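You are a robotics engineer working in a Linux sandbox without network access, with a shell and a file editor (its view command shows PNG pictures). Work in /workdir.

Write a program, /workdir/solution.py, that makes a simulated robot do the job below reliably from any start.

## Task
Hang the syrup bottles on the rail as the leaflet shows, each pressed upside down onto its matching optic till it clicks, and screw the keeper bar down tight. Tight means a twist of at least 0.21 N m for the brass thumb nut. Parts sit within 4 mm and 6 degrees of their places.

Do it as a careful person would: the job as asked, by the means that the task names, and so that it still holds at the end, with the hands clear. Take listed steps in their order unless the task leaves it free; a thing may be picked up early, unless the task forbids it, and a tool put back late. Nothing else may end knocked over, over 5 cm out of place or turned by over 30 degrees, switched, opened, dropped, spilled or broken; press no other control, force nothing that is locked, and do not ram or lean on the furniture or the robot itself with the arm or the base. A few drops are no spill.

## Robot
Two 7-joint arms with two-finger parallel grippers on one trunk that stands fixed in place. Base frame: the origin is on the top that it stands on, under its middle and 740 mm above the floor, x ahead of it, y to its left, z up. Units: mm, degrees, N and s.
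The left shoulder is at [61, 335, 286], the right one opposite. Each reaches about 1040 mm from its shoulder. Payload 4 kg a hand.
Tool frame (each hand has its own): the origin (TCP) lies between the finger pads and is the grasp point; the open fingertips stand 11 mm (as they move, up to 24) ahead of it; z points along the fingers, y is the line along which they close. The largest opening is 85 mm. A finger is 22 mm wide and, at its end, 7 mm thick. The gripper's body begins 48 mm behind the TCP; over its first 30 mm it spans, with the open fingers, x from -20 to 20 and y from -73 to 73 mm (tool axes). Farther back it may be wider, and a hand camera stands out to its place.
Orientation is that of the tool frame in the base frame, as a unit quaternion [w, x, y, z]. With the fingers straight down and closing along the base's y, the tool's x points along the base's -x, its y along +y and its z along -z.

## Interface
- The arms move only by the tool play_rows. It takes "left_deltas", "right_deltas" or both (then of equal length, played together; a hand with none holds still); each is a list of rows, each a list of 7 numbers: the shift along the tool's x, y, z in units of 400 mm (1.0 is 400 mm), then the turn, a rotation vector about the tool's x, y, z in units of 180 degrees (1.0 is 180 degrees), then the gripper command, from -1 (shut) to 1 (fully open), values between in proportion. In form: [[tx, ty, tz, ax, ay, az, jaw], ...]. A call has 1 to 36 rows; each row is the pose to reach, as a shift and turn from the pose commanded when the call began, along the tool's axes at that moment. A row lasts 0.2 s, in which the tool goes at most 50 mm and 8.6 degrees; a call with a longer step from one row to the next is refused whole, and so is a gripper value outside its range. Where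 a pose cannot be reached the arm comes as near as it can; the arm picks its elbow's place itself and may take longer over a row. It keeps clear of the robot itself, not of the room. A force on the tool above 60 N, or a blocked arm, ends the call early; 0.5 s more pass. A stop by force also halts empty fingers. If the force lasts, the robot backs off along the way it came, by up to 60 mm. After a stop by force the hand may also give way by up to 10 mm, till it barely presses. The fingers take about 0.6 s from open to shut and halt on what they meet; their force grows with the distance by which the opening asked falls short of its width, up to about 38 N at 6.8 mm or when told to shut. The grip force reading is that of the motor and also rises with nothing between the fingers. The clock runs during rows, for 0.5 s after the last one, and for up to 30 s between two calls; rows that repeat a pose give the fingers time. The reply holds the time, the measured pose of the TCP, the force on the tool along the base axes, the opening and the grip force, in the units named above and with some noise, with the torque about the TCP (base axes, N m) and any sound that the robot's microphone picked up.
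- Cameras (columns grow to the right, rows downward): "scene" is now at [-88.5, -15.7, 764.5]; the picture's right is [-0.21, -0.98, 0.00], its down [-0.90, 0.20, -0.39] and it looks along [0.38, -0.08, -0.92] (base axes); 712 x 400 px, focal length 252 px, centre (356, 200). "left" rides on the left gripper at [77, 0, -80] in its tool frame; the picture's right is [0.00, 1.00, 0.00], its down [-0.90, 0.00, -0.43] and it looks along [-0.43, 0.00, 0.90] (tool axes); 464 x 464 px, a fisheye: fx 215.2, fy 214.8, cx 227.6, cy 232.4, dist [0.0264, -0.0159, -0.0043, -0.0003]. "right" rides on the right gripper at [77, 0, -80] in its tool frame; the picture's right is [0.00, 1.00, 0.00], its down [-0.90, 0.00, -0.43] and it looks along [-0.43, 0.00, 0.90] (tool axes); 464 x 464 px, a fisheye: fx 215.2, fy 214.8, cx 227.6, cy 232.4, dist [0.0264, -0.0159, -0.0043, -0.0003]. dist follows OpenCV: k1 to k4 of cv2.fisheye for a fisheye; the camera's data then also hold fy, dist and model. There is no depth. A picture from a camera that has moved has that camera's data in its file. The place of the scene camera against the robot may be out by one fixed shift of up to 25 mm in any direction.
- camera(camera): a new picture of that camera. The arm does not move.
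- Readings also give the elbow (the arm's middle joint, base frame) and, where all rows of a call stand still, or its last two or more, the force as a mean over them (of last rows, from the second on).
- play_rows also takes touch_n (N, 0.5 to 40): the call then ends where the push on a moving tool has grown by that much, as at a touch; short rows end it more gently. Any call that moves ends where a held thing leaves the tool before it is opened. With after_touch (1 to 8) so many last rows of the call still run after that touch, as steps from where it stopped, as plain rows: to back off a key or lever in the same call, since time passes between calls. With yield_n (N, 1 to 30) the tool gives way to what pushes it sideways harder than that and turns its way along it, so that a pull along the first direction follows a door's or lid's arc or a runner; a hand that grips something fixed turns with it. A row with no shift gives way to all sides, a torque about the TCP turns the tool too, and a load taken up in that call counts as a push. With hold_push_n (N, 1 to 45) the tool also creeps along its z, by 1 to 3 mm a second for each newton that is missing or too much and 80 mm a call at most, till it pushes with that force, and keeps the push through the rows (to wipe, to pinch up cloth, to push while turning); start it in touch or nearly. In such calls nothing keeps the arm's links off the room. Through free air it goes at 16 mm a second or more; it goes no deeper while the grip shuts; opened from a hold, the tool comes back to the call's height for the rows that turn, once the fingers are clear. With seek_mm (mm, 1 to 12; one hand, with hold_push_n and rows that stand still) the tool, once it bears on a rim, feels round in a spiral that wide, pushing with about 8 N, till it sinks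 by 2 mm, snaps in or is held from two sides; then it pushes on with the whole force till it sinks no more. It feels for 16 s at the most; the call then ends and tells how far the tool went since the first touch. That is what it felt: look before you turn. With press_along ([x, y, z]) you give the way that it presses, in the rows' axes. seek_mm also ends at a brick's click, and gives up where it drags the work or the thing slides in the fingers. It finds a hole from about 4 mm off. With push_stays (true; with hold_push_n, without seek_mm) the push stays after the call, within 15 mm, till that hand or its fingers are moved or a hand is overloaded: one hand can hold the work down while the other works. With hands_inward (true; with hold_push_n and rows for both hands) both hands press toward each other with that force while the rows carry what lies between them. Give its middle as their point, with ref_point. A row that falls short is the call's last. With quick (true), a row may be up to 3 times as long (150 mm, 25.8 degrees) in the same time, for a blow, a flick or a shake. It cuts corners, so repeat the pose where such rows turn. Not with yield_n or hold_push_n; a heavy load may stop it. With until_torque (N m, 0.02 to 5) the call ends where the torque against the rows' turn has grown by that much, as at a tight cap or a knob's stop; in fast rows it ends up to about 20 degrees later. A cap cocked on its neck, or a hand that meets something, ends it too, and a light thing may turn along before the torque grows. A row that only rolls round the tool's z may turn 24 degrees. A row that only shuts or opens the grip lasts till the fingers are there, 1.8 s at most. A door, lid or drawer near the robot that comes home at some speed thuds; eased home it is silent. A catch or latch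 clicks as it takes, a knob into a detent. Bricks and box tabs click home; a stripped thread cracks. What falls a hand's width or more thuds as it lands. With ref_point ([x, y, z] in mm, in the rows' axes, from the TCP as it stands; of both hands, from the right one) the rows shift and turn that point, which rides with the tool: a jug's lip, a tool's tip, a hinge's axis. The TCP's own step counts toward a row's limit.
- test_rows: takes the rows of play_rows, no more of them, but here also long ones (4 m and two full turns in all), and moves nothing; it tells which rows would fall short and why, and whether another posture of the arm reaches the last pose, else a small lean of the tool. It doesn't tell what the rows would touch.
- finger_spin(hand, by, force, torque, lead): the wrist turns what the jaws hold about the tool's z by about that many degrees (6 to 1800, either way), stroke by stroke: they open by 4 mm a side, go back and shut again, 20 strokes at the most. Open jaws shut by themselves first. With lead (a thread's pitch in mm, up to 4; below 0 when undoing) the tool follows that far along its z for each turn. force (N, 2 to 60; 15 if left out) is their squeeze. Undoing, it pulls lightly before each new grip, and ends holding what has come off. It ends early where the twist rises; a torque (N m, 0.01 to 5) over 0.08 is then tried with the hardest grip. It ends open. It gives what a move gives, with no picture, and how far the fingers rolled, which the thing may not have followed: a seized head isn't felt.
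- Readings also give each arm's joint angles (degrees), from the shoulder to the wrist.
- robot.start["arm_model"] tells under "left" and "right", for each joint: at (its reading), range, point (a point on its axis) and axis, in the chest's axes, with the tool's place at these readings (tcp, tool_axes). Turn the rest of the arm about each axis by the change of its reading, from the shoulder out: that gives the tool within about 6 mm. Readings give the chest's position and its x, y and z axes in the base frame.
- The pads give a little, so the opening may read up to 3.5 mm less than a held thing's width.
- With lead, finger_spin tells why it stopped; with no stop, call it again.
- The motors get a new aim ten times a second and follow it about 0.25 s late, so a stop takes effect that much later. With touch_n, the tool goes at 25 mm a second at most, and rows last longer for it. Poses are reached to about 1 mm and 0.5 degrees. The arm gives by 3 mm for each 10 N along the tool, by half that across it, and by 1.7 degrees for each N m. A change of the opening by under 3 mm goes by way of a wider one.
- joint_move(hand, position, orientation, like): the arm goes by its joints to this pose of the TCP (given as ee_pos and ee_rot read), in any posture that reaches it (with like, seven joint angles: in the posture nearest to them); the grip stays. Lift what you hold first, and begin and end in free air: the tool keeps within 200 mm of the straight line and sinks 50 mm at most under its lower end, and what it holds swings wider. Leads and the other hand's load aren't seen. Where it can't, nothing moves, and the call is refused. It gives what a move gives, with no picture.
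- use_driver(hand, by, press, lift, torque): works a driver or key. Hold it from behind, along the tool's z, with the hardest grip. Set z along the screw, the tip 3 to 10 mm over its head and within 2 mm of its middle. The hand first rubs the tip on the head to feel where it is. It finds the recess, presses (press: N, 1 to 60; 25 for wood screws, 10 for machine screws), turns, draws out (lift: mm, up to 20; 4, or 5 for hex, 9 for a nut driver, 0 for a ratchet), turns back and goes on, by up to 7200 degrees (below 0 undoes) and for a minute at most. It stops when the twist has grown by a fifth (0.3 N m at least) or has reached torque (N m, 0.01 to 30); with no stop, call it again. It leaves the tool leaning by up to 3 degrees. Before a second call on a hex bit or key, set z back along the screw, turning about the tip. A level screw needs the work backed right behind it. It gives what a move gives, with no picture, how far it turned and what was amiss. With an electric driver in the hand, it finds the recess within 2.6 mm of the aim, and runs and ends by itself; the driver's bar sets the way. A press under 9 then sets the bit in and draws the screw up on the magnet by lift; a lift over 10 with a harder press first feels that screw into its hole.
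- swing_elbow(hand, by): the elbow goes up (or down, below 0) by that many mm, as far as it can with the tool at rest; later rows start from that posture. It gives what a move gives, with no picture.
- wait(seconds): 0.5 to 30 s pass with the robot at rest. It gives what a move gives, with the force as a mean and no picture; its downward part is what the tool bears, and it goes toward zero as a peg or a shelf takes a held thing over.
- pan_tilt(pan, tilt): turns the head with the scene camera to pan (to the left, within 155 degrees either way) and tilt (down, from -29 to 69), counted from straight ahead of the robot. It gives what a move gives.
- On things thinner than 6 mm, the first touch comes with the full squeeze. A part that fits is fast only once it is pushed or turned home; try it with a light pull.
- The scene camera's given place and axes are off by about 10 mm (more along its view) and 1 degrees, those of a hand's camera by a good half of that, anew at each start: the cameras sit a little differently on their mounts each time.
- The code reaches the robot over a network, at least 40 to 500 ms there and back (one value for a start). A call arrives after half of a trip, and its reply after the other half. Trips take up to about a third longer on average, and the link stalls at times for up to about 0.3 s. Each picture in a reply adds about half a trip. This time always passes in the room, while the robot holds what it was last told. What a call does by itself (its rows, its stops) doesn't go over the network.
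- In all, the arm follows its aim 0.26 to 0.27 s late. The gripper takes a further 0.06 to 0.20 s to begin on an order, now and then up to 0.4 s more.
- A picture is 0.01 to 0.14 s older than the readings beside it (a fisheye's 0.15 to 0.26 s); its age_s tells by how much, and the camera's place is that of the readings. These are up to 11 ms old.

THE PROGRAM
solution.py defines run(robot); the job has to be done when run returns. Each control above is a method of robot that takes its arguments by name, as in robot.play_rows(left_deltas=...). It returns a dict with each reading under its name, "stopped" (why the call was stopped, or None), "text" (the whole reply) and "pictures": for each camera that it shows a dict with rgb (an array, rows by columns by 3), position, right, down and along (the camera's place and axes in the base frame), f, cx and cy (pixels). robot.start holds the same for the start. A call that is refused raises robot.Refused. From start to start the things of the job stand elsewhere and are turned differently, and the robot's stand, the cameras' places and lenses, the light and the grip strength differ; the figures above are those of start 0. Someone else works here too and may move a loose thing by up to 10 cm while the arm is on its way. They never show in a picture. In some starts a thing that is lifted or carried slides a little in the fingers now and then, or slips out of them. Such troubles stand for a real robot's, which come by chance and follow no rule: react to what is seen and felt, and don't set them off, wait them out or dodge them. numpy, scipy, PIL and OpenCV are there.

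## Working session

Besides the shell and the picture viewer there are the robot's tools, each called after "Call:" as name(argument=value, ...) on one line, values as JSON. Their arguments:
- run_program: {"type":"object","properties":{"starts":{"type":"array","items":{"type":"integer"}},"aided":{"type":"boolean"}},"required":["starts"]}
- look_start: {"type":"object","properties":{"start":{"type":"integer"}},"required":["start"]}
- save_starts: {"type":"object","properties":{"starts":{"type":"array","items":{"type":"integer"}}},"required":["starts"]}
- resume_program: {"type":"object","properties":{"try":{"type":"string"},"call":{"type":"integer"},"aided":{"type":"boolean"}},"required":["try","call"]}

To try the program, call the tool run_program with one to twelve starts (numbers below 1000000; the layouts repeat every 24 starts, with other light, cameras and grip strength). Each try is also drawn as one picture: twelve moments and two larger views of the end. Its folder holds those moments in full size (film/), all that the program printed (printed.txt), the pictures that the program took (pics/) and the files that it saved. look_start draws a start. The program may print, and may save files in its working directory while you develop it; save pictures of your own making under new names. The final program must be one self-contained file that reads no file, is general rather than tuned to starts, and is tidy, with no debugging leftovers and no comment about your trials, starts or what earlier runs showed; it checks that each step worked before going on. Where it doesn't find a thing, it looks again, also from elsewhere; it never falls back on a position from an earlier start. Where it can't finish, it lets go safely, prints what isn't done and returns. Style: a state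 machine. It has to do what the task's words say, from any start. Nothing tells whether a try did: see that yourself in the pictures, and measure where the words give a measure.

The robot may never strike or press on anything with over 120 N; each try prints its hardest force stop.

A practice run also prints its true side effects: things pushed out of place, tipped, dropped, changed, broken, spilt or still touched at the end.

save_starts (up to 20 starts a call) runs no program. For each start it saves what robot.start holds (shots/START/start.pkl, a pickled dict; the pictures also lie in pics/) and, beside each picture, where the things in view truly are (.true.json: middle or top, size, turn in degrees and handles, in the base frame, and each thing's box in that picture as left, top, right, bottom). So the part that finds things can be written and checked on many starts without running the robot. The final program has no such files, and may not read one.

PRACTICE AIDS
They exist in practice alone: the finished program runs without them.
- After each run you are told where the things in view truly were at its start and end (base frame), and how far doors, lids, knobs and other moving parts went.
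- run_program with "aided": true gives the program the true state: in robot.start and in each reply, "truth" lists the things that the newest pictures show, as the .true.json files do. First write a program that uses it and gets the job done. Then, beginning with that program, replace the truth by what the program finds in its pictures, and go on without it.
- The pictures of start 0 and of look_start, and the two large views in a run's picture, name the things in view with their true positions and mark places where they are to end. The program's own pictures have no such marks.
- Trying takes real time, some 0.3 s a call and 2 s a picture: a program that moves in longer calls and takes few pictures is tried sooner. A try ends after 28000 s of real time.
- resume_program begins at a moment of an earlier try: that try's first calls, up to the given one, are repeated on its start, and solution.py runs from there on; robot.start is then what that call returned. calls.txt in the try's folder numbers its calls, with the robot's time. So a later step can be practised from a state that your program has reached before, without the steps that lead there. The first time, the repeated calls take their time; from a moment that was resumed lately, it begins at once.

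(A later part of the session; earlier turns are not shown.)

```bash
cd /workdir; cat src/d_parts.py src/h_fit.py
```

```text
# Every part's frame has x toward the stand's front, y along the rail and z up, as the part stands on the table.
PITCH = 88.0
RAIL_X, RAIL_TOP = -29.0, 80.4
PLATE_X, PLATE_Y, PLATE_TOP = 58.3, 184.7, 8.3
POST_X, POST_Y, POST_TOP, STUD_TOP = 20.7, 155.0, 209.0, 275.0
SLOT_X, SLOT_TOP, POCKET_X, BRACKET_TOP = -7.3, 34.3, 8.2, 42.0
TONGUE_X, TONGUE_END, HOOK_UNDERSIDE, COLLAR_TOP, CORK_TOP = -34.4, 43.8, 67.6, 80.4, 103.0
BOTTLE_HEIGHT, SLEEVE_HEIGHT, BAR_THICKNESS, NUT_HEIGHT = 150.0, 45.0, 8.0, 18.0
OPTIC_X, SAG, SAG_CENTRE = 21.0, 3.0, (13.0, 0.0, 72.0)
THREAD_PITCH, THREAD_LENGTH = 1.25, 7.5
LABEL_ARC = 80.5
TABLE_BACK, TABLE_FRONT, TABLE_SIDE = -390.0, 295.0, 650.0


def rectangle(shape, x, y, z):
    """A flat rectangle's edges; one of x, y and z is a number, the other two are ranges."""
    spans = [np.atleast_1d(v) for v in (x, y, z)]
    a, b, c, d = (tuple(p) for p in itertools.product(*spans))
    shape.loop(a, b, d, c)


def make_stand():
    s = Shape(4.0)
    s.box((-PLATE_X, PLATE_X), (-PLATE_Y, PLATE_Y), (0, PLATE_TOP), edges="")
    rectangle(s, (-PLATE_X, PLATE_X), (-PLATE_Y, PLATE_Y), PLATE_TOP)
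    s.box((RAIL_X - 4.4, RAIL_X + 4.4), (-140, 140), (40.7, RAIL_TOP))
    for at in ((POST_X, POST_Y), (POST_X, -POST_Y)):
        s.lathe([(10, 8), (10, POST_TOP)], at)
        s.spacing = 2.0
        s.lathe([(4, POST_TOP), (4, STUD_TOP)], at)
        s.ring(10, POST_TOP, at)
        s.ring(4, STUD_TOP, at)
        s.spacing = 4.0
    s.spacing = 2.0
    for y in (-PITCH, 0, PITCH):
        rectangle(s, (39, 55.2), (y - 30.6, y + 30.6), PLATE_TOP)
        rectangle(s, RAIL_X + 4.4, (y - 17, y + 17), (45.3, 75.2))
        s.paint("vivid", [42, 52], [y - 27, y + 27], [PLATE_TOP])
        s.paint("vivid", [RAIL_X + 4.4], [y - 10, y + 10], [52, 68])
        s.paint("plain", [28, 47], [y - 44, y + 44], [PLATE_TOP])
        for side in (-20.7, 20.7):
            s.lathe([(4, RAIL_TOP), (1.7, 88.5)], (RAIL_X, y + side))
    return s


def make_bracket():
    s, width = Shape(2.0), (-16.8, 16.8)
    back, front, slot = -18.7, 17.6, (SLOT_X - 5.45, SLOT_X + 5.45)
    for x, low in (((back, slot[0]), 0), ((slot[1], front), 0), ((back, front), SLOT_TOP)):
        s.box(x, width, (low, BRACKET_TOP), edges="")
    side = [(back, 0), (back, BRACKET_TOP), (front, BRACKET_TOP), (front, 0),
            (slot[1], 0), (slot[1], SLOT_TOP), (slot[0], SLOT_TOP), (slot[0], 0)]
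    for y in width:
        s.loop(*[(x, y, z) for x, z in side])
    for x, z in side:
        s.line((x, width[0], z), (x, width[1], z))
    rectangle(s, (POCKET_X - 4.5, POCKET_X + 4.5), (-10.5, 10.5), BRACKET_TOP)
    s.paint("dark", [POCKET_X - 1, POCKET_X + 1], [-6, 0, 6], [BRACKET_TOP])
    s.paint("grey", [-13, -5], [-11, 0, 11], [BRACKET_TOP])
    s.paint("grey", [back, front], [-9, 9], [12, 30])
    s.paint("grey", [7], width, [12, 30])
    s.paint("grey", [7], [-11, 0, 11], [0])
    return s


def make_optic():
    s, width = Shape(2.0), (-9.9, 9.9)
    s.lathe([(22, 0), (22, 12)], outline=False)
    s.lathe([(9.2, 22.8), (20.7, 33.5), (20.7, 47)])
    s.lathe([(19.5, 47), (19.5, 66.3)], outline=False)
    s.lathe([(20.7, 66.3), (20.7, COLLAR_TOP)])
    s.lathe([(8.5, COLLAR_TOP), (8.5, 99), (7.3, CORK_TOP)])
    for radius, z in ((20.7, 47), (20.7, 66.3), (20.7, COLLAR_TOP), (8.5, COLLAR_TOP), (7.3, CORK_TOP)):
        s.ring(radius, z)
    back, inner, top = TONGUE_X - 3.9, TONGUE_X + 3.9, 76.7
    s.box((back, -15), width, (HOOK_UNDERSIDE, top), edges="")
    s.box((back, inner), width, (TONGUE_END, top), edges="")
    side = [(-18, top), (back, top), (back, TONGUE_END), (inner, TONGUE_END), (inner, HOOK_UNDERSIDE),
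            (-18, HOOK_UNDERSIDE)]
    for y in width:
        for (x0, z0), (x1, z1) in zip(side, side[1:]):
            s.line((x0, y, z0), (x1, y, z1))
    for x, z in side[1:4]:
        s.line((x, width[0], z), (x, width[1], z))
    s.paint_round("own", 16, [COLLAR_TOP], range(0, 360, 45))
    s.paint_round("own", 20.7, [40, 73], range(0, 360, 45))
    s.paint("own", [-35, -30, -25], [-6, 6], [top])
    s.paint("own", [back], [-5, 5], [52, 68])
    s.paint("own", [TONGUE_X], width, [52, 68])
    return s


def make_bottle():
    s = Shape(3.0)
    s.lathe([(24.4, 2), (24.4, 96), (21.8, 107), (14.5, 121)])
    s.ring(24, 1.5)
    s.spacing = 2.0
    s.lathe([(13.1, 121), (13.1, BOTTLE_HEIGHT)])
    for radius, z in ((13.1, 122.5), (13.1, BOTTLE_HEIGHT), (10, BOTTLE_HEIGHT)):
        s.ring(radius, z)
    for z in (21.3, 80.5):
        s.ring(24.4, z, arc=(-LABEL_ARC, LABEL_ARC))
    for a in np.radians([-LABEL_ARC, LABEL_ARC]):
        s.line(*[(24.4 * np.cos(a), 24.4 * np.sin(a), z) for z in (21.3, 80.5)])
    s.paint_round("own", 24.4, [10, 88])
    s.paint_round("own", 19.2, [112])
    s.paint_round("dark", 13.1, [130, 142], range(0, 360, 45))
    return s


def make_tube(radius, bore, foot, height, tone):
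    s = Shape(1.5)
    s.lathe([(radius, foot), (radius, height)])
    for r, z in itertools.product((radius, bore), (foot, height)):
        s.ring(r, z)
    s.paint_round(tone, (radius + bore) / 2, [foot, height], range(0, 360, 45))
    s.paint("bore", [-0.7, 0.7], [-0.7, 0.7], [foot, height])
    return s


def make_bar():
    s = Shape(4.0)
    s.box((-15, 15), (-172, 172), (0, BAR_THICKNESS))
    s.spacing = 1.5
    for y in (-POST_Y, POST_Y):
        s.ring(5, BAR_THICKNESS, (0, y))
    s.paint("blue", [-9, 9], [-167, *range(-135, 136, 30), 167], [BAR_THICKNESS])
    return s


def make_rest():
    s = Shape(3.0)
    for y in (-110, 110):
        s.box((-30, 30), (y - 6, y + 6), (0, 12))
        s.paint("white", [-24, -12, 0, 12, 24], [y], [12])
        s.paint("dull", [-39, -35, 35, 39], [y], [12])
    s.box((-8, 8), (-104, 104), (0, 3), edges="")
    return s


def make_leaflet():
    """The board's own plane: x out of its face, y along its foot, z up its slope."""
    s = Shape(6.0)
    s.box((-30, 0), (-210, 210), (0, 300), edges="")
    rectangle(s, 0, (-210, 210), (0, 300))
    rectangle(s, 0, (8.6, 193.2), (15, 74))
    rectangle(s, 0, (30, 170), (26.2, 41.5))
    s.paint("grey", [0], [-190, -30, 120, 190], [8, 120, 170])
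    s.paint("vivid", [0], [56, 101, 146], [20, 48])
    return s


def make_solid(*boxes, lathes=()):
    s = Shape()
    for box in boxes:
        s.box(*box, edges="")
    for profile, at in lathes:
        s.lathe(profile, at, outline=False)
    return s


SHAPES = {"stand": make_stand(), "bracket": make_bracket(), "optic": make_optic(), "bottle": make_bottle(),
          "sleeve": make_tube(10.7, 4.8, 0, SLEEVE_HEIGHT, "steel"), "nut": make_tube(15.6, 3.7, 3.0, NUT_HEIGHT, "brass"),
          "bar": make_bar(), "rest": make_rest(), "leaflet": make_leaflet()}

# The ways in which a part can lie on the table, other than upright.
LYING, OVERTURNED = turn(EY, 90), turn(EY, 180)
LIES = {kind: [SHAPES[kind].resting(rotation) for rotation in rotations] for kind, rotations in {
    "bracket": [*LYING @ turn(EZ, [0, 90, 180, 270]), OVERTURNED],
    "optic": LYING @ turn(EZ, [0, 55, -55, 107, -107]),
    "bottle": [LYING], "sleeve": [LYING], "nut": [LYING], "bar": []}.items()}

# Balls (x, y, z, radius) that hold a carried part.
LOAD_BALLS = {
    "bracket": [(x, y, z, 13) for x in (-8, 8) for y in (-7, 7) for z in (10, 32)],
    "optic": [(0, 0, 16, 24), (0, 0, 42, 23), (0, 0, 68, 24), (0, 0, 94, 11), (-31, 0, 68, 13), (-34, 0, 52, 12)],
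    "bottle": [(0, 0, z, 27) for z in (18, 45, 72, 98)] + [(0, 0, 137, 16)],
    "sleeve": [(0, 0, z, 13) for z in (9, 23, 36)],
    "nut": [(0, 0, 9, 17)],
    "bar": [(0, y, 4, 17) for y in range(-160, 161, 20)],
}
STILL = np.zeros((1, 3))
# How far a pose may be off, along and about the axes of the thing's pivot.
ON_TABLE = (10, 10, 0.05, 0.02, 0.02, 10)
FALLEN = (10, 10, 1, 1.5, 1.5, 10)
BAR_ON_TABLE = (5, 5, 2, 1, 8, 3)
IN_PLACE = (2, 2, 0.7, 0.3, 0.3, 0.5)
IN_FINGERS = (0.4, 0.02, 0.4, 0.01, 0.3, 0.01)
SLID = (1.5, 0.02, 1.5, 0.01, 1.5, 0.01)
AT_HAND = (0.15, 0.15, 0.15, 0.05, 0.05, 0.05)
AS_SEEN = (0.4, 0.4, 0.4, 0.01, 0.3, 0.01)


def lattice(*spans):
    """Shifts on a grid; each span is (half width, step)."""
    axes = [np.arange(-int(half / step), int(half / step) + 1) * step for half, step in spans]
    return np.stack(np.meshgrid(*axes, *[[0.0]] * (3 - len(spans))), -1).reshape(-1, 3)


def stretch(way, half, step):
    """Shifts along one line."""
    return lattice((half, step))[:, :1] * unit(way)


def without(things, *left_out):
    return [thing for thing in things if all(thing is not other for other in left_out)]


def search(thing, views, others, seeds, moves, blur=1.2):
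    """The best pose among the seeds and their moves, and how well the views bear it out, from 0 to 1."""
    slack = norm(moves).max() + max(norm(apply(seed, thing.shape.middle) - apply(seeds[0], thing.shape.middle)) for seed in seeds)
    blockers = [view.blockers(thing.moved(seeds[0]), without(others, thing), slack) for view in views]
    merits = []
    for seed in seeds:
        sums, counts = map(sum, zip(*[view.support(thing.moved(seed), near, moves, blur) for view, near in zip(views, blockers)]))
        edges, patches = sums / (counts + [[4], [1]])
        merits.append(0.6 * edges + 0.4 * patches if thing.shape.patches else edges)
    i, j = np.unravel_index(np.argmax(merits), (len(seeds), len(moves)))
    return shifted(seeds[i], moves[j]), float(merits[i][j])


def merit(thing, views, others):
    return search(thing, views, others, [thing.at], STILL, 0.7)[1]


def sharpness(point, view, others):
    """The pixels to the millimetre with which a view shows this point, less for what hides it."""
    points = point + lattice((12, 12), (12, 12))
    blockers = view.blockers(Thing("point", SHAPES["nut"], pose(point)), others)
    return (view.in_sight(points, blockers).mean() + 0.01) * view.scale(point)


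def nearest_views(point, views, others, count=4):
    """The views that show this point best."""
    return sorted(views, key=lambda view: -sharpness(point, view, others))[:count]


def edge_terms(view, thing, others, reach):
    """Edge misses in pixels, their weights, and how a twist of the thing or of the camera changes them."""
    points, pixels, normals = view.edges(thing, view.blockers(thing, others))
    if not len(points):
        return np.zeros(0), np.zeros(0), np.zeros((0, 6)), np.zeros((0, 6))
    miss, weight = view.match(pixels, normals, reach)
    p = apply(inverse(view.eye), points)
    slope = np.column_stack([np.sum((view.lens(p + 0.01 * e) - pixels) * normals, 1) / 0.01 for e in np.eye(3)])
    pivot = view.tool if thing.hand else thing.pivot
    own = slope @ view.eye[:3, :3].T @ pivot[:3, :3]
    return (miss, weight / (1 + (miss / (0.25 * reach)) ** 2),
            np.hstack([own, np.radians(np.cross(apply(inverse(pivot), points), own))]),
            -np.hstack([slope, np.radians(np.cross(p, slope))]))


def fit(free, views, others, reaches=(3, 3, 2, 2, 1.5, 1.5), cameras=()):
    """Draw the things onto the pictures' edges, each within its freedom, and the named cameras' mounts with them."""
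    things = list(free)
    spread = np.concatenate([*free.values(), *[(5, 5, 8, 0.7, 0.7, 0.7)] * len(cameras)])
    gone = np.concatenate([np.zeros(6 * len(things)), *[untwist(camera.mount) for camera in cameras]])
    for reach in reaches:
        h, g = np.diag(spread ** -2.0), -gone / spread ** 2
        for (i, thing), view in itertools.product(enumerate(things), views):
            if thing.hand in (None, view.hand):
                miss, weight, by_thing, by_camera = edge_terms(view, thing, [*without(others, *things), *things], reach)
                j = np.zeros((len(miss), len(spread) // 6, 6))
                j[:, i] = by_thing
                if view.camera in cameras:
                    j[:, len(things) + cameras.index(view.camera)] = by_camera
                j = j.reshape(len(miss), len(spread))
                h, g = h + j.T @ (j * weight[:, None]), g + j.T @ (weight * miss)
        change = np.linalg.solve(h, g)
        gone += change
        for item, step in zip([*things, *cameras], change.reshape(-1, 6)):
            if isinstance(item, Camera):
                item.mount = item.mount @ twist(step)
            else:
                item.at = item.pivot @ twist(step) @ inverse(item.pivot) @ item.at
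```

```bash
cd /workdir; cat src/i_find.py src/k_scene.py
```

```text
SURE, LIKELY, PRESENT, FAINT = 0.6, 0.53, 0.45, 0.33
BY_MERIT = operator.itemgetter(1)
CELL = 4.0
GROUND = np.stack(np.meshgrid(np.arange(-200, 600, CELL), np.arange(-900, 600, CELL), [0.0], indexing="ij"), -1)[:, :, 0]


def rough_calibration(view):
    """Learn a camera's place from the finger pads in its picture, and the table's hue in it."""
    edges = pads(view.hand)
    at, _ = search(edges, [view], [], [np.eye(4)], lattice((16, 2), (16, 2), (24, 2.5)), blur=2.0)
    at, _ = search(edges, [view], [], [at], lattice((3, 0.75), (3, 0.75), (4.5, 1.5)))
    view.camera.mount = pose(-at[:3, 3] @ MOUNT[:3, :3])
    fit({edges: [0.01] * 6}, [view], [], cameras=[view.camera])
    points = view.tool[:3, 3] * [0, 1, 0] + 280 * EX + lattice((100, 10), (200, 10))
    red, blue = view.hues
    view.camera.table_hue = float(np.median(sample(blue - red, view.project(points[view.in_sight(points, [view.screen])]))))


def chart(views, tone, z, known=()):
    """How far the views agree that each place of the ground grid has this tone at this height, but for known things."""
    points = (GROUND + z * EZ).reshape(-1, 3)
    total, weight = np.zeros(len(points)), np.full(len(points), 0.05)
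    for view in views:
        pixels = view.project(points)
        w = np.minimum(view.scale(points), 0.6) * sample(view.clear(known), pixels)
        total, weight = total + w * view.tone(tone, pixels), weight + w
    return np.float32(total / weight).reshape(GROUND.shape[:2])


def spread(image, x, y=None):
    return cv2.GaussianBlur(image, (0, 0), (y or x) / CELL, sigmaY=x / CELL)


def peaks(image, count, apart):
    top = (image == ndimage.maximum_filter(image, int(2 * apart / CELL) + 1)) & (image > 0.1 * image.max())
    return GROUND[top][np.argsort(-image[top])[:count]]


def best_of(thing, views, others, trials, freedom=ON_TABLE, blur=1.5):
    """Search each trial (seeds, moves), fit the most promising ones, and return the best thing with its merit."""
    found = sorted((search(thing, views, others, *trial, blur) for trial in trials), key=BY_MERIT, reverse=True)
    best = (None, -1.0)
    for at, rough in found[:3]:
        if rough > found[0][1] - 0.05:
            candidate = thing.moved(at)
            candidate.views = list(views)
            fit({candidate: freedom}, views, others)
            best = max(best, (candidate, merit(candidate, views, others)), key=BY_MERIT)
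    return best


def find_stand(views, others):
    """The stand, by its three labels in a row."""
    labels = [spread(chart(views, colour, PLATE_TOP), 9, 14) for colour in COLOURS]
    cells = int(PITCH / CELL)
    rows = np.max([np.roll(a, cells, 1) * b * np.roll(c, -cells, 1) for a, b, c in itertools.permutations(labels)], axis=0)
    trials = [([upright(*label, yaw) @ upright(-47, 0) for yaw in range(-10, 11, 2)], lattice((9, 3), (15, 3)))
              for label in peaks(rows, 2, 60)]
    return best_of(Thing("stand", SHAPES["stand"], np.eye(4)), views, others, trials, blur=2.0)


def read_labels(stand, views):
    """Where each colour belongs along the rail."""
    def strength(colour, y):
        points = apply(stand.at, (47, y, PLATE_TOP) + lattice((6, 2), (28, 2)))
        return sum(view.tone(colour, view.project(points)) @ view.in_sight(points, [view.screen], stand) for view in views)

    strengths = {(colour, y): strength(colour, y) for colour in COLOURS for y in (-PITCH, 0, PITCH)}
    return dict(max((list(zip(COLOURS, ys)) for ys in itertools.permutations((-PITCH, 0, PITCH))),
                    key=lambda order: sum(strengths[place] for place in order)))


def find_leaflet(views, others):
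    """The leaflet's board, by the red and the green bottle in its view from above."""
    red, green = (spread(chart(views, colour, 36), 16) for colour in ("red", "green"))
    pairs = np.roll(red, 11, 1) * np.roll(green, -11, 1) * (clearance(others, GROUND + 30 * EZ) > 30)
    lean = pose((17, -101, 6.8), turn(EY, -30))
    trials = [([upright(*panel, yaw) @ lean for yaw in range(-24, 41, 4)], lattice((24, 6), (24, 6)))
              for panel in peaks(pairs, 3, 50)]
    return best_of(Thing("leaflet", SHAPES["leaflet"], np.eye(4)), views, others, trials, blur=2.0)


def clearance(things, points):
    flat = points.reshape(-1, 3)
    return np.min([t.shape.distance(apply(inverse(t.at), flat)) for t in things], axis=0).reshape(points.shape[:-1])


def on_table(stand, points, margin=0.0):
    x, y, _ = np.moveaxis(apply(inverse(stand.at), points), -1, 0)
    return (x > TABLE_BACK + margin) & (x < TABLE_FRONT - margin) & (np.abs(y) < TABLE_SIDE - margin)


def floor_at(point, others):
    """The height of what lies under a point: the table, or the stand's plate."""
    x, y, _ = apply(inverse(next(t for t in others if t.kind == "stand").at), point)
    return PLATE_TOP * (abs(x) < PLATE_X and abs(y) < PLATE_Y)


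def sightings(image, radius, z, others, count):
    """The places of a chart at which a spot of this radius shows, and where other things leave room at this height."""
    image = spread(image, 0.6 * radius) - spread(image, 1.8 * radius)
    lit = image > 0
    image[lit] *= clearance(others, GROUND[lit] + z * EZ) > 9
    return peaks(image, count, max(12, 1.5 * radius))


# For each kind: the tone that gives it away, that tone's height and radius, and the step in which its turn is tried.
STANDING_SIGNS = {"bottle": ("own", 100, 20, 360), "optic": ("own", 77, 19, 20), "bracket": ("grey", 38, 16, 15),
                  "sleeve": ("bore", 45, 5, 360), "nut": ("bore", 18, 5, 360)}
# The same for a fallen part, and the heights along its own axis at which that tone gathers.
FALLEN_SIGNS = {"bottle": ("own", 30, 22, (12, 55, 98)), "optic": ("own", 26, 19, (42, 70)),
                "bracket": ("grey", 30, 16, (21,)), "sleeve": ("grey", 18, 11, (22,)), "nut": ("yellow", 18, 13, (10,))}


def find_standing(part, views, others, allowed):
    """A part that stands on the table, anywhere on the allowed cells of the ground grid."""
    tone, z, radius, step = STANDING_SIGNS[part.kind]
    image, best = chart(views, part.tone(tone), z) * allowed, (None, 0.0)
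    for place in sightings(image, radius, z * (tone != "bore"), others, 8 if tone == "bore" else 4):
        near = nearest_views(place + z * EZ, views, others)
        turns = [upright(*place, yaw) for yaw in range(0, 360, 3 * step)]
        at, _ = search(part, near, others, turns, lattice((15, 3), (15, 3)), 2.0)
        turns = [at @ upright(0, 0, 0, yaw) for yaw in range(0, 360, step)]
        best = max(best, best_of(part, near, others, [(turns, lattice((4, 2), (4, 2)))]), key=BY_MERIT)
        if best[1] > SURE:
            break
    return best


def find_fallen(part, views, others, allowed):
    """A part that lies anyhow on the table or on the stand's plate."""
    tone, z, radius, heights = FALLEN_SIGNS[part.kind]
    image, best = chart(views, part.tone(tone), z, others if tone == "grey" else ()) * allowed, (None, 0.0)
    for place in sightings(image, radius, z, others, 3):
        near, place = nearest_views(place + z * EZ, views, others, 3), place + floor_at(place, others) * EZ
        trials = []
        for lie, height in itertools.product([np.eye(4), *LIES[part.kind]], heights):
            marked = shifted(lie, -apply(lie, height * EZ) * [1, 1, 0])
            seeds = [upright(*place, yaw) @ marked for yaw in range(0, 360, 15)]
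            at, _ = search(part, near[:2], others, seeds, lattice((12, 3), (12, 3)), 2.0)
            trials.append((swung(part.moved(at), steps(8, 4)), lattice((3, 1.5), (3, 1.5))))
        best = max(best, best_of(part, near, others, trials, FALLEN), key=BY_MERIT)
        if best[1] > SURE:
            break
    return best


def swung(part, yaws):
    """A part's poses when it is turned about the upright through its middle."""
    return [part.pivot @ upright(0, 0, 0, yaw) @ inverse(part.pivot) @ part.at for yaw in yaws]


def find_on_seat(part, views, others, seat_pose):
    """A part that has dropped onto its seat, or part of the way."""
    near = nearest_views(apply(seat_pose, part.shape.middle), views, others, 3)
    half = OVERLAP[part.kind] / 2
    return best_of(part, near, others, [([shifted(seat_pose, half * EZ)], stretch(EZ, half, half / 12))], IN_PLACE)


# How the hues of a bottle's glass differ from those of its label.
TINTS = {"green": (-0.23, -0.25), "yellow": (0.14, -0.55), "red": (0.42, -0.03)}


def turn_to_label(bottle, views, others):
    """The bottle's pose, turned about its axis so that its label lies as seen, and how clearly that shows."""
    angles, heights, tint = np.arange(0, 360, 2), np.arange(30, 73, 6), np.array(TINTS[bottle.colour])
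    normals = turn(EZ, angles) @ EX
    points = apply(bottle.at, (24.4 * normals[:, None] + heights[:, None] * EZ).reshape(-1, 3))
    outward = np.repeat(normals @ bottle.at[:3, :3].T, len(heights), 0)
    evidence = np.zeros(len(angles))
    for view in views:
        toward = unit(view.eye[:3, 3] - points)
        facing = np.sum(toward * outward, 1)
        weight = ramp(facing / norm(np.cross(toward, bottle.at[:3, 2])), 0.3, 0.7) * facing * view.scale(points) ** 2
        weight *= view.in_sight(points, view.blockers(bottle, others))
        paper = view.camera.table_hue * np.array([-0.45, 0.5]) - [0.02, 0]
        depth = (sample(np.dstack(view.hues), view.project(points)) - paper) @ tint / (tint @ tint)
        evidence += (weight * np.clip(1 - 2.2 * depth, -1, 1)).reshape(len(angles), -1).mean(1)
    fits = (np.abs(wrap(angles[:, None] - angles)) <= LABEL_ARC) @ evidence
    best = angles[fits.argmax()]
    return bottle.at @ upright(0, 0, 0, best), fits.max() - fits[np.abs(wrap(angles - best)) >= 10].max()


def find_bar(bar, views, others, allowed):
    """The bar, flat or tipped off its rest."""
    blobs, count = ndimage.label((chart(views, "blue", 16) * allowed) > 0.3)
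    if not count:
        return None, 0.0
    points = GROUND[blobs == np.bincount(blobs.ravel())[1:].argmax() + 1]
    along = np.linalg.svd(points - points.mean(0), full_matrices=False)[2][0]
    reach = points @ along
    middle = points.mean(0) + along * ((reach.max() + reach.min()) / 2 - reach.mean())
    level = upright(*middle[:2], 0, wrap(np.degrees(np.arctan2(along[1], along[0])) - 90, 180))
    trials = [([level @ pose(z * EZ, turn(EY, tilt)) @ upright(0, 0, -BAR_THICKNESS / 2)], lattice((6, 2), (12, 3)))
              for z, tilt in ((16, 0), (4, 0), (11, 30), (11, -30))]
    return best_of(bar, nearest_views(middle, views, others, 6), others, trials, BAR_ON_TABLE)


def squared(part):
    """A part's pose without the slight lean that a fit leaves, if it stands or lies flat."""
    if part.kind == "bar":
        return part.at if is_tipped(part) else levelled(part)
    return upright(*part.at[:2, 3], 0, yaw_of(part.at)) if part.at[2, 2] > 0.997 and abs(part.at[2, 3]) < 3 else part.at


def find(part, views, others, allowed, anyhow=False, seats=()):
    """The best guess at a part, with its merit: standing on the table, or else lying anyhow or on one of these seats."""
    part = part.moved(np.eye(4))
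    finders = [find_bar] if part.kind == "bar" else [find_standing] + [find_fallen] * anyhow
    guesses = [finder(part, views, others, allowed) for finder in finders]
    guesses += [find_on_seat(part, views, others, seat_pose) for seat_pose in seats]
    found, merit_found = max(guesses, key=BY_MERIT)
    if found:
        found.at = squared(found)
    if found and part.kind == "bottle":
        found.at, _ = turn_to_label(found, views, others)
    return found, merit_found


def find_rest(bar, views, others):
    """The bar's rest, near the bar."""
    rest = Thing("rest", SHAPES["rest"], np.eye(4))
    near = nearest_views(bar.middle, views, others)
    trials = [([upright(*bar.middle[:2]) @ upright(x, 0)], lattice((3, 3), (120, 4))) for x in steps(72, 9)]
    return best_of(rest, near, others, trials)


def calibrate(views, things, others):
    """Fit both cameras' mounts together with the finger pads and these things on the table."""
    cameras = list({view.camera: None for view in views})
    free = {thing: ON_TABLE for thing in things} | {pads(camera.hand): AT_HAND for camera in cameras}
    fit(free, views, others, (4, 4, 3, 3, 2, 2, 1.5, 1.5), cameras)


def follow_part(part, view, others):
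    """A loose part near its last pose, from a close picture together with the earlier ones that still hold."""
    standing, angular = part.at[2, 2] > 0.9999 and abs(part.at[2, 3]) < 0.5, part.kind in ("bracket", "optic")
    freedom = BAR_ON_TABLE if part.kind == "bar" else ON_TABLE if standing else FALLEN
    seeds = swung(part, (0, -5, 5) if angular or not standing else (0,))
    if part.kind == "bottle" and part.at[2, 2] ** 2 > 0.5:
        freedom, seeds = (*freedom[:5], 0.02), seeds[:1]
    found, merit_found = best_of(part, [view], others, [(seeds, lattice((6, 1.5), (6, 1.5)))], freedom)
    if part.views and norm(found.middle - part.middle) < 6:
        found.at, found.views = between(part.at, found.at, 0.5), [*part.views[:3], view]
        fit({found: freedom}, found.views, others)
    found.at = squared(found)
    return found, merit_found


def follow_held(part, view, others):
    """A part in the fingers: where it was, unless the picture clearly shows that it has slid or swung."""
    across, upward = np.cross(EY, part.middle - MOUNT[:3, 3]), view.tool[2, :3] * [1, 0, 1]
    swings = [pose(rotation=turn(EY, angle)) @ part.at for angle in steps(12, 4)]
    options = []
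    for seeds, moves, freedom, doubt in (([part.at], STILL, IN_FINGERS, 0),
                                         ([part.at], stretch(across, 3, 0.75), IN_FINGERS, 0.04),
                                         ([part.at], stretch(upward, 18, 0.75), IN_FINGERS, 0.06),
                                         (swings, lattice((12, 1), (0, 1), (12, 1)), SLID, 0.14)):
        found, merit_found = best_of(part, [view], others, [(seeds, moves)], freedom)
        options.append((found, merit_found - doubt))
    return max(options, key=BY_MERIT)


def find_held(part, view, others, gape):
    """A part that may have slid and swung far in the fingers, but still lies between the pads."""
    pad = (0, gape / 2, fingertip(gape) - 19) + lattice((11, 5.5), (0, 1), (18, 6))
    along = part.at[:3, 1 if part.kind == "bar" else 2]
    seeds = [pose(rotation=turn(EY, angle)) @ shifted(part.at, slide * [1, 0, 1])
             for angle in steps(90, 10) for slide in stretch(along, min(1.3 * part.shape.radius, 105), 15)]
    trials = [([seed], lattice((10, 2), (0, 1), (10, 2))) for seed in seeds
              if abs(part.shape.distance(apply(inverse(seed), pad)).min()) < 3.5]
    return best_of(part, [view], others, trials, SLID) if trials else (part, 0.0)


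def seated_merit(part, view, others):
    """How well a picture bears out that a part sits in its place."""
    return best_of(part, [view], others, [([part.at], lattice((3, 1.5), (3, 1.5)))], IN_PLACE)[1]
class Slot:
    """A place on the stand, and the part that sits there."""

    def __init__(self, kind, y, colour=None):
        self.kind, self.y, self.colour, self.part = kind, y, colour, None

    def __str__(self):
        side = "left" if self.y > 0 else "right" if self.y < 0 else "middle"
        return self.kind if self.kind == "bar" else f"{self.colour or side} {self.kind}"


class Scene:
    """What is known of the table: the stand and its slots, the other fixed things, and the parts."""

    def __init__(self):
        self.stand, self.slots = None, []
        self.fixtures, self.parts = robot_body(), []

    def set_stand(self, stand, order):
        """Take in the stand, with its slots in the leaflet's order."""
        self.stand = stand
        self.fixtures.append(stand)
        self.slots = ([Slot("bracket", y) for y in order.values()]
                      + [Slot(kind, y, colour) for kind in ("optic", "bottle") for colour, y in order.items()]
                      + [Slot("sleeve", -POST_Y), Slot("sleeve", POST_Y), Slot("bar", 0.0)]
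                      + [Slot("nut", -POST_Y), Slot("nut", POST_Y)])

    @property
    def things(self):
        return self.fixtures + self.parts

    @property
    def loose(self):
        return without(self.parts, *[slot.part for slot in self.slots])

    @property
    def wall(self):
        return self.stand.at[0, 3] + TABLE_BACK if self.stand else -200.0

    @property
    def next_slots(self):
        """The empty slots of the first step that is not done."""
        empty = [slot for slot in self.slots if slot.part is None]
        return [slot for slot in empty if slot.kind == empty[0].kind]

    def around(self, part=None):
        """The things that no hand holds, but for this part."""
        return [thing for thing in without(self.things, part) if not thing.hand]

    def seat(self, slot, hung=False):
        return self.stand.at @ seat(slot.kind, slot.y, hung)

    def slots_for(self, part):
        return [slot for slot in self.next_slots if (slot.kind, slot.colour) == (part.kind, part.colour)]

    def slot_under(self, part):
        """The empty slot on whose seat a loose part stands, if any."""
        for slot in self.slots_for(part):
            off = (part.at - self.seat(slot, hung=True))[:3, 3]
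            if norm(off[:2]) < 8 and -5 < off[2] < OVERLAP[part.kind] + 5:
                return slot
        return None

    def support(self, slot):
        """The thing that bears the slot's part."""
        below = {"optic": "bracket", "bottle": "optic"}.get(slot.kind)
        return next((other.part for other in self.slots if (other.kind, other.y) == (below, slot.y)), self.stand)

    @property
    def free_ground(self):
        """The cells of the ground grid on which a part can stand and be seen."""
        free = on_table(self.stand, GROUND)
        for leaflet in (t for t in self.fixtures if t.kind == "leaflet"):
            x, y, _ = np.moveaxis(apply(inverse(upright(*leaflet.at[:2, 3], 0, yaw_of(leaflet.at))), GROUND), -1, 0)
            free &= (x > 0) | (np.abs(y) > 215 - 0.4 * x)
        return free
```

```bash
cd /workdir; cat src/p_job.py
```

```text
SURVEY = [("right", (310, -290, 335), 180), ("right", (290, -620, 335), 180), ("right", (210, -570, 340), 90),
          ("left", (310, -70, 335), 180), ("left", (290, 210, 335), 180), ("left", (200, 90, 340), -90)]
SWEEP = [(x, y, 30) for x in (140, -80) for y in (0, 280, -280, 520, -520)]
KIT = ([(kind, colour) for kind in ("bottle", "optic") for colour in COLOURS]
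       + [("bar", None)] + [("bracket", None)] * 3 + [("nut", None)] * 2 + [("sleeve", None)] * 2)
PRESS = {"bracket": 15, "optic": 12, "bottle": 15, "sleeve": 10, "bar": 8, "nut": 8}
WIGGLE = np.sin(np.linspace(0, 2 * np.pi, 18))[:, None]
# Where a part meets the part that bears it, in its own frame.
MATES = {"optic": (TONGUE_X, 0, HOOK_UNDERSIDE), "bottle": (0, 0, BOTTLE_HEIGHT - 20)}
TOO_DEEP, TIGHT = 9.0, 0.3
MOST_SETBACKS = 30


class GiveUp(Exception):
    """The job cannot be finished."""


class Job:
    """The state machine: each state is a method that returns the next one."""

    def __init__(self, robot):
        self.rig, self.scene = Rig(robot), Scene()
        self.planner = Planner(self.scene, {name: hand.arm for name, hand in self.rig.hands.items()})
        self.pilot = Pilot(self.rig, self.scene, self.planner)
        self.missing = [Thing(kind, SHAPES[kind], None, colour) for kind, colour in KIT]
        self.views, self.labelled = [], []
        self.leg = self.hand = self.home = None
        self.misses, self.setbacks, self.ending = 0, 0, False

    def run(self):
        state = self.survey
        while state:
            try:
                state = state()
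            except (Setback, GiveUp) as trouble:
                print(f"Trouble: {trouble}.")
                self.setbacks += 1
                self.ending |= isinstance(trouble, GiveUp) or self.setbacks > MOST_SETBACKS
                state = self.recover if self.setbacks <= MOST_SETBACKS + 8 else self.report

    # Finding things

    def survey(self):
        """Look over the whole table, and find the stand, the leaflet and the parts."""
        scene = self.scene
        self.views = [hand.view(self.rig.robot.start["pictures"][name]) for name, hand in self.rig.hands.items()]
        for view in self.views:
            rough_calibration(view)
        for aside in ((0, 0, 0), (50, -60, 20), (-30, 70, 20)):
            for name, position, heading in SURVEY:
                self.views.append(self.pilot.look_from(self.pilot.engage(name), grip(np.add(position, aside), heading, 0, 0)))
            stand, merit_found = find_stand(self.views, scene.things)
            if merit_found > PRESENT:
                break
        else:
            raise GiveUp("the stand was not found")
        calibrate(self.views, [stand], scene.things)
        scene.set_stand(stand, read_labels(stand, self.views))
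        leaflet, merit_found = find_leaflet(self.views, scene.things)
        if merit_found > PRESENT:
            scene.fixtures.append(leaflet)
        for part in list(self.missing):
            found, merit_found = find(part, self.views, scene.things, scene.free_ground)
            if merit_found > LIKELY:
                self.enlist(part, found)
        calibrate(self.views, [stand] + [part for part in scene.parts if part.kind != "bar"], scene.things)
        self.pilot.unseen = []
        return self.search

    def enlist(self, part, found):
        """Count a missing part as found."""
        scene = self.scene
        self.missing.remove(part)
        scene.parts.append(found)
        if part.kind == "bar" and all(thing.kind != "rest" for thing in scene.fixtures):
            rest, merit_found = find_rest(found, self.views, scene.things)
            scene.fixtures += [rest] * (merit_found > FAINT)

    def lose(self, part, views):
        """Count a part as missing; only these pictures are still true."""
        for slot in self.scene.slots:
            slot.part = None if slot.part is part else slot.part
        self.scene.parts.remove(part)
        self.missing.append(part)
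        self.views = views

    def search(self):
        """Look for a missing part: close up wherever there is a hint of it, and else all over the table."""
        if self.ending or not self.missing:
            return self.choose
        scene, part = self.scene, self.missing[0]
        seats = [scene.seat(slot, hung=True) for slot in scene.slots_for(part)]
        sweep, allowed, best = list(apply(scene.stand.at, SWEEP)), scene.free_ground, (None, PRESENT)
        if part.at is not None:
            last = np.r_[part.middle[:2], 30]
            sweep = [last] + sorted(sweep, key=lambda point: norm(point - last))
        sweep = itertools.cycle(sweep)
        for _ in range(20):
            found, merit_found = find(part, self.views, scene.things, allowed, True, seats) if self.views else (None, 0)
            close = merit_found > FAINT and sum(sharpness(found.middle, view, scene.things) > 0.62 for view in self.views)
            best = max(best, (found, merit_found * (close > 1)), key=BY_MERIT)
            if best[1] > LIKELY:
                break
            if close > 2:
                allowed = allowed & (norm((GROUND - found.middle)[..., :2]) > 25)
                seats = [place for place in seats if norm((place - found.at)[:2, 3]) > 10]
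            point, distance = (found.middle, 210) if merit_found > FAINT and close <= 2 else (next(sweep), 280)
            with contextlib.suppress(Refusal):
                self.views.append(self.pilot.look_at(point, distance, (-20, 0, 20), novelty(point, self.views)))
        if best[0] is None:
            raise GiveUp(f"the {part} was not found")
        self.enlist(part, best[0])
        return self.search

    def track(self, part, view):
        """Correct a loose part's pose by a new picture. Returns whether it is still where it was."""
        others = without(self.scene.things, part)
        found, merit_found = follow_part(part, view, others)
        if merit_found < SURE:
            around = self.scene.free_ground & (norm((GROUND - part.middle)[..., :2]) < 140)
            other, merit_other = find(part, [view], others, around)
            if merit_other > max(LIKELY, merit_found + 0.05) and norm(other.middle - found.middle) > 4:
                merit_found = 0.0
        if merit_found > PRESENT:
            part.at, part.views = found.at, found.views
            return True
        print(f"The {part} is not where it was.")
        self.lose(part, [view])
        return False

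    def read_label(self):
        """Look at a bottle from the side until it is clear which way its label faces."""
        bottle = self.leg.part
        point, views, facings = apply(bottle.at, (0, 0, 60)), [], []
        while len(views) < 5 and (len(facings) < 2 or angle_between(*facings[-2:]) > 5):
            edges, new = turn(EZ, [-LABEL_ARC, LABEL_ARC]) @ bottle.at[:3, 0], novelty(point, views)
            views.append(self.pilot.look_at(point, 230, (-25, -10), lambda ways: 60 * (ways @ edges.T).max(1) + new(ways)))
            if not self.track(bottle, views[-1]):
                return self.search
            others = without(self.scene.things, bottle)
            turned, clarity = turn_to_label(bottle, views[-1:], others)
            if clarity > 0.4:
                seen = bottle.moved(turned)
                fit({seen: ON_TABLE}, views[-1:], others)
                facings.append(seen.at[:3, 0])
            bottle.at = turned if clarity > 0.4 else turn_to_label(bottle, views, others)[0]
        if facings:
            x, y, _ = np.sum(facings[-2:], axis=0)
            bottle.at = upright(*bottle.at[:3, 3], np.degrees(np.arctan2(y, x)))
        self.labelled.append(bottle)
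        return self.choose

    # Taking a part up

    def choose(self):
        """Decide on the next carry."""
        slots = self.scene.next_slots
        if self.ending or not slots:
            return self.finish
        leg = self.leg = self.planner.next_leg(slots, [part for part in self.scene.loose if part.kind == slots[0].kind])
        if leg is None:
            raise GiveUp(f"no hand can bring the {slots[0]} to its place")
        if leg.part.kind == "bottle" and leg.slot and not is_fallen(leg.part) and leg.part not in self.labelled:
            return self.read_label
        return self.approach

    def approach(self):
        """Bring the open hand before the part, and see that the part is still there."""
        leg, part = self.leg, self.leg.part
        hand = self.hand = self.pilot.engage(leg.hand)
        hand.open_to(leg.grasp.opening)
        planned = part.at @ leg.grip
        self.pilot.enter(hand, part, leg.grasp.opening, planned[None], LIFT, placing=False)
        if not self.track(part, hand.picture()):
            return self.search
        change = untwist(inverse(planned) @ part.at @ leg.grip)
        return self.choose if norm(change[:3]) > 8 or norm(change[3:]) > 8 else self.reach

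    def reach(self):
        """Bring the fingers round the part."""
        part, hand = self.leg.part, self.hand
        tool = part.at @ self.leg.grip
        self.views, part.views = [], []
        hand.move(tool @ pose(-0.7 * BACK * EZ))
        hand.step(inverse(hand.tool) @ tool, touch_n=5)
        if norm(hand.tool[:3, 3] - tool[:3, 3]) > 4:
            raise Setback(f"the fingers met something on their way to the {part}")
        return self.level if is_tipped(part) else self.grasp

    def level(self):
        """Push a bar that leans on its rest away from it, so that it comes to lie flat."""
        hand, bar = self.hand, self.leg.part
        downhill, flat = unit(bar.at[:3, 2] * [1, 1, 0]), levelled(bar)
        hand.shift(26 * downhill, pace=3, touch_n=12)
        hand.shift(-10 * downhill, pace=4)
        bar.at = shifted(flat, 13 * downhill - flat[2, 3] * EZ)
        return self.release

    def grasp(self):
        """Take the part, and lift it unless it already stands on its seat."""
        leg, hand, part = self.leg, self.hand, self.leg.part
        hand.open_to(0)
        if not hand.grips(leg.grasp.width):
            raise Setback(f"the fingers did not close on the {part}")
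        on_seat, self.home = self.scene.slot_under(part), shifted(hand.tool, (leg.goal - part.at)[2, 3] * EZ)
        offset = untwist(inverse(hand.tool) @ part.at @ leg.grip)
        part.at, part.hand = twist(offset * [1, 0, 1, 0, 1, 0]) @ inverse(leg.grip), hand.name
        self.labelled, self.misses, self.rig.sounds = without(self.labelled, part), 0, ""
        if on_seat:
            return self.press
        hand.move(shifted(hand.tool, LIFT * EZ))
        return self.carry

    def carry(self):
        """Bring the part over its goal."""
        leg = self.leg
        goals = self.planner.goals(leg.slot) if leg.slot else leg.goal[None]
        leg.goal = goals[self.pilot.enter(self.hand, leg.part, leg.grasp.opening, goals @ leg.grip, leg.rise, placing=True)]
        return self.align if leg.slot else self.set_down

    # Putting it down

    def look_at_load(self):
        """Take a picture, and correct by it how the part sits in the fingers."""
        leg, hand, part = self.leg, self.hand, self.leg.part
        view, others = hand.picture(), without(self.scene.things, part)
        if not hand.loaded:
            raise Setback(f"the fingers no longer hold the {part}")
        found, merit_found = follow_held(part, view, others)
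        if merit_found < PRESENT or not hand.grips(leg.grasp.width):
            other, merit_other = find_held(part, view, others, hand.gape)
            found = other if merit_other > max(PRESENT, merit_found + 0.1) else found
        part.at = found.at
        slide = untwist(part.at @ leg.grip)
        if norm(slide[:3]) > 7 or norm(slide[3:]) > 5 or not hand.grips(leg.grasp.width):
            leg.adopt(hand.gape)
            raise Setback(f"the {part} has slid in the fingers")
        return view

    def set_down(self):
        """Lower the part onto the table."""
        leg, hand, part = self.leg, self.hand, self.leg.part
        self.look_at_load()
        hand.move(shifted(leg.goal @ inverse(part.at), (LIFT - 10) * EZ), pace=15, touch_n=10)
        touched = hand.shift(-(LIFT + 5) * EZ, pace=4, touch_n=3)
        off = (hand.tool @ part.at - leg.goal)[:3, 3]
        if not hand.loaded or self.misses < 6 and (not touched or off[2] > 9):
            hand.move(shifted(hand.tool, LIFT * EZ), pace=15)
            raise Setback(f"the {part} did not come to stand on the table")
        part.at, part.hand = shifted(leg.goal, off * [1, 1, 0]), None
        return self.release

    def sight(self):
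        """Where the tool must be for the held part to sit in its slot, from a picture of both."""
        leg, view, goal = self.leg, self.look_at_load(), self.leg.goal
        held = leg.part.moved(leg.part.at)
        if held.kind in MATES:
            support = self.scene.support(leg.slot)
            seen, mate = support.moved(support.at), apply(goal, MATES[held.kind])
            fit({held: AS_SEEN, seen: IN_PLACE}, [view], without(self.scene.things, leg.part, support))
            goal = shifted(goal, apply(seen.at @ inverse(support.at), mate) - mate)
        return goal @ inverse(held.at)

    def align(self):
        """Bring the part just over its seat."""
        self.hand.move(shifted(self.sight(), (OVERLAP[self.leg.part.kind] + 9) * self.leg.up), pace=10, touch_n=10)
        return self.insert

    def proud(self):
        """How far the tool stands above the place where its part is home; for a nut, where its thread begins."""
        return (self.hand.tool - self.home)[:3, 3] @ self.leg.up - THREAD_LENGTH * (self.leg.part.kind == "nut")

    def insert(self):
        """Lower the part onto its seat, feeling for the way in if it stands up on a rim."""
        hand, kind, up = self.hand, self.leg.part.kind, self.leg.up
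        self.home, self.rig.sounds = self.sight(), ""
        hand.home_in(shifted(self.home, (OVERLAP[kind] + 2) * up), 4, 0.15 if kind == "bar" else 0.4)
        hand.shift(-(OVERLAP[kind] + TOO_DEEP + 5) * up, pace=3, touch_n=4)
        if hand.loaded and self.proud() > max(OVERLAP[kind] - 10, 3):
            hand.press(PRESS[kind], -up, seek_mm=4)
        return self.press

    def press(self):
        """Press the part home: straight at first, then with a wiggle, or harder for a bottle's click."""
        leg, hand, kind = self.leg, self.hand, self.leg.part.kind
        wiggle = np.vstack([2.5 * WIGGLE * leg.goal[:3, 0], 1.5 * WIGGLE * leg.goal[:3, 1]])
        firm = 35 if kind == "bottle" else PRESS[kind]
        for force, path in ((PRESS[kind], AT_REST), (firm, AT_REST), (firm, wiggle)):
            if not hand.loaded or self.proud() < -TOO_DEEP:
                break
            hand.press(force, -leg.up, path)
            clicked = "snap" in self.rig.sounds or "click" in self.rig.sounds
            allowed = 3 if kind != "bottle" or clicked else 1.5 if force == firm else -99
            if hand.grips(leg.grasp.width) and -TOO_DEEP < self.proud() < allowed:
                return self.screw if kind == "nut" else self.seated
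        if kind in MATES and hand.loaded and self.proud() < -TOO_DEEP:
            self.lose(self.scene.support(leg.slot), [])
        hand.shift((OVERLAP[kind] + HOVER - self.proud()) * leg.up, pace=5, touch_n=25)
        raise Setback(f"the {leg.part} did not go home")

    def screw(self):
        """Run the nut down its stud until it is tight on the bar."""
        hand, whole = self.hand, 360 * THREAD_LENGTH / THREAD_PITCH
        if "torque asked" in hand.spin(1, TIGHT, 1.3 * whole) and self.proud() < 2.5 - THREAD_LENGTH:
            return self.seated
        hand.spin(-1, 2 * TIGHT, 1.5 * whole)
        hand.shift((OVERLAP["nut"] + HOVER - THREAD_LENGTH - self.proud()) * EZ, pace=5, touch_n=10)
        raise Setback("the nut did not run down tight")

    def seated(self):
        """Count the part as home."""
        leg = self.leg
        leg.part.at, leg.part.hand, leg.slot.part = self.scene.seat(leg.slot, hung=True), None, leg.part
        return self.release

    def release(self):
        """Open the fingers and draw back."""
        leg, hand = self.leg, self.hand
        hand.open_to(leg.grasp.opening)
        hand.move(hand.tool @ pose(-BACK * EZ), pace=15)
        return self.inspect if leg.slot else self.settle

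    def settle(self):
        """See that the part lies as it was put."""
        self.track(self.leg.part, self.hand.picture())
        return self.search

    def inspect(self):
        """See that the part sits in its slot, from other places if the first one leaves a doubt."""
        part, views = self.leg.part, [self.hand.picture()]
        while seated_merit(part, views[-1], without(self.scene.things, part)) < PRESENT:
            if len(views) == 3:
                print(f"The {part} has not stayed in its place.")
                self.lose(part, views)
                return self.search
            views.append(self.pilot.look_at(part.middle, 200, (-25, -10, 5), novelty(part.middle, views)))
        return self.choose

    # Setbacks, and the end

    def recover(self):
        """Go on from a setback: with the load if there is one, or else get the empty hand clear and look about."""
        leg, hand = self.leg, self.hand
        if leg and leg.part.hand and hand.loaded:
            return self.retry
        self.leg = None
        if leg and leg.part.hand:
            print(f"The {leg.part} has left the fingers.")
            leg.part.at, leg.part.hand = hand.tool @ leg.part.at, None
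            self.lose(leg.part, [])
        elif leg:
            self.planner.failures.append((leg.hand, leg.part.at @ leg.grip))
        if leg and hand and hand.name == leg.hand:
            hand.open_to(max(hand.opening, leg.grasp.opening))
            self.pilot.withdraw(hand)
        return self.search if self.scene.stand or self.ending else self.survey

    def retry(self):
        """Carry the load to its slot once more, or put it aside if that has little promise."""
        leg, hand = self.leg, self.hand
        self.look_at_load()
        self.misses += 1
        if self.misses > 2 or self.ending or self.missing or not (leg.slot and leg.grasp.seats):
            self.planner.failures.append((hand.name, leg.goal @ leg.grip))
            self.leg = self.planner.put_aside(leg, hand.tool[:3, 3]) or leg
        if self.missing and self.leg.slot:
            raise GiveUp(f"there is no room to put the {leg.part} aside")
        return self.carry

    def finish(self):
        """Take both hands clear of the work."""
        self.leg, self.ending = None, True
        for hand in self.rig.hands.values():
            self.pilot.park(hand)
        return self.report

    def report(self):
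        undone = [str(slot) for slot in self.scene.slots if slot.part is None] if self.scene.slots else ["everything"]
        print("Not done: " + ", ".join(undone) + "." if undone else "Done: the bottles hang, and both nuts are tight.")
```

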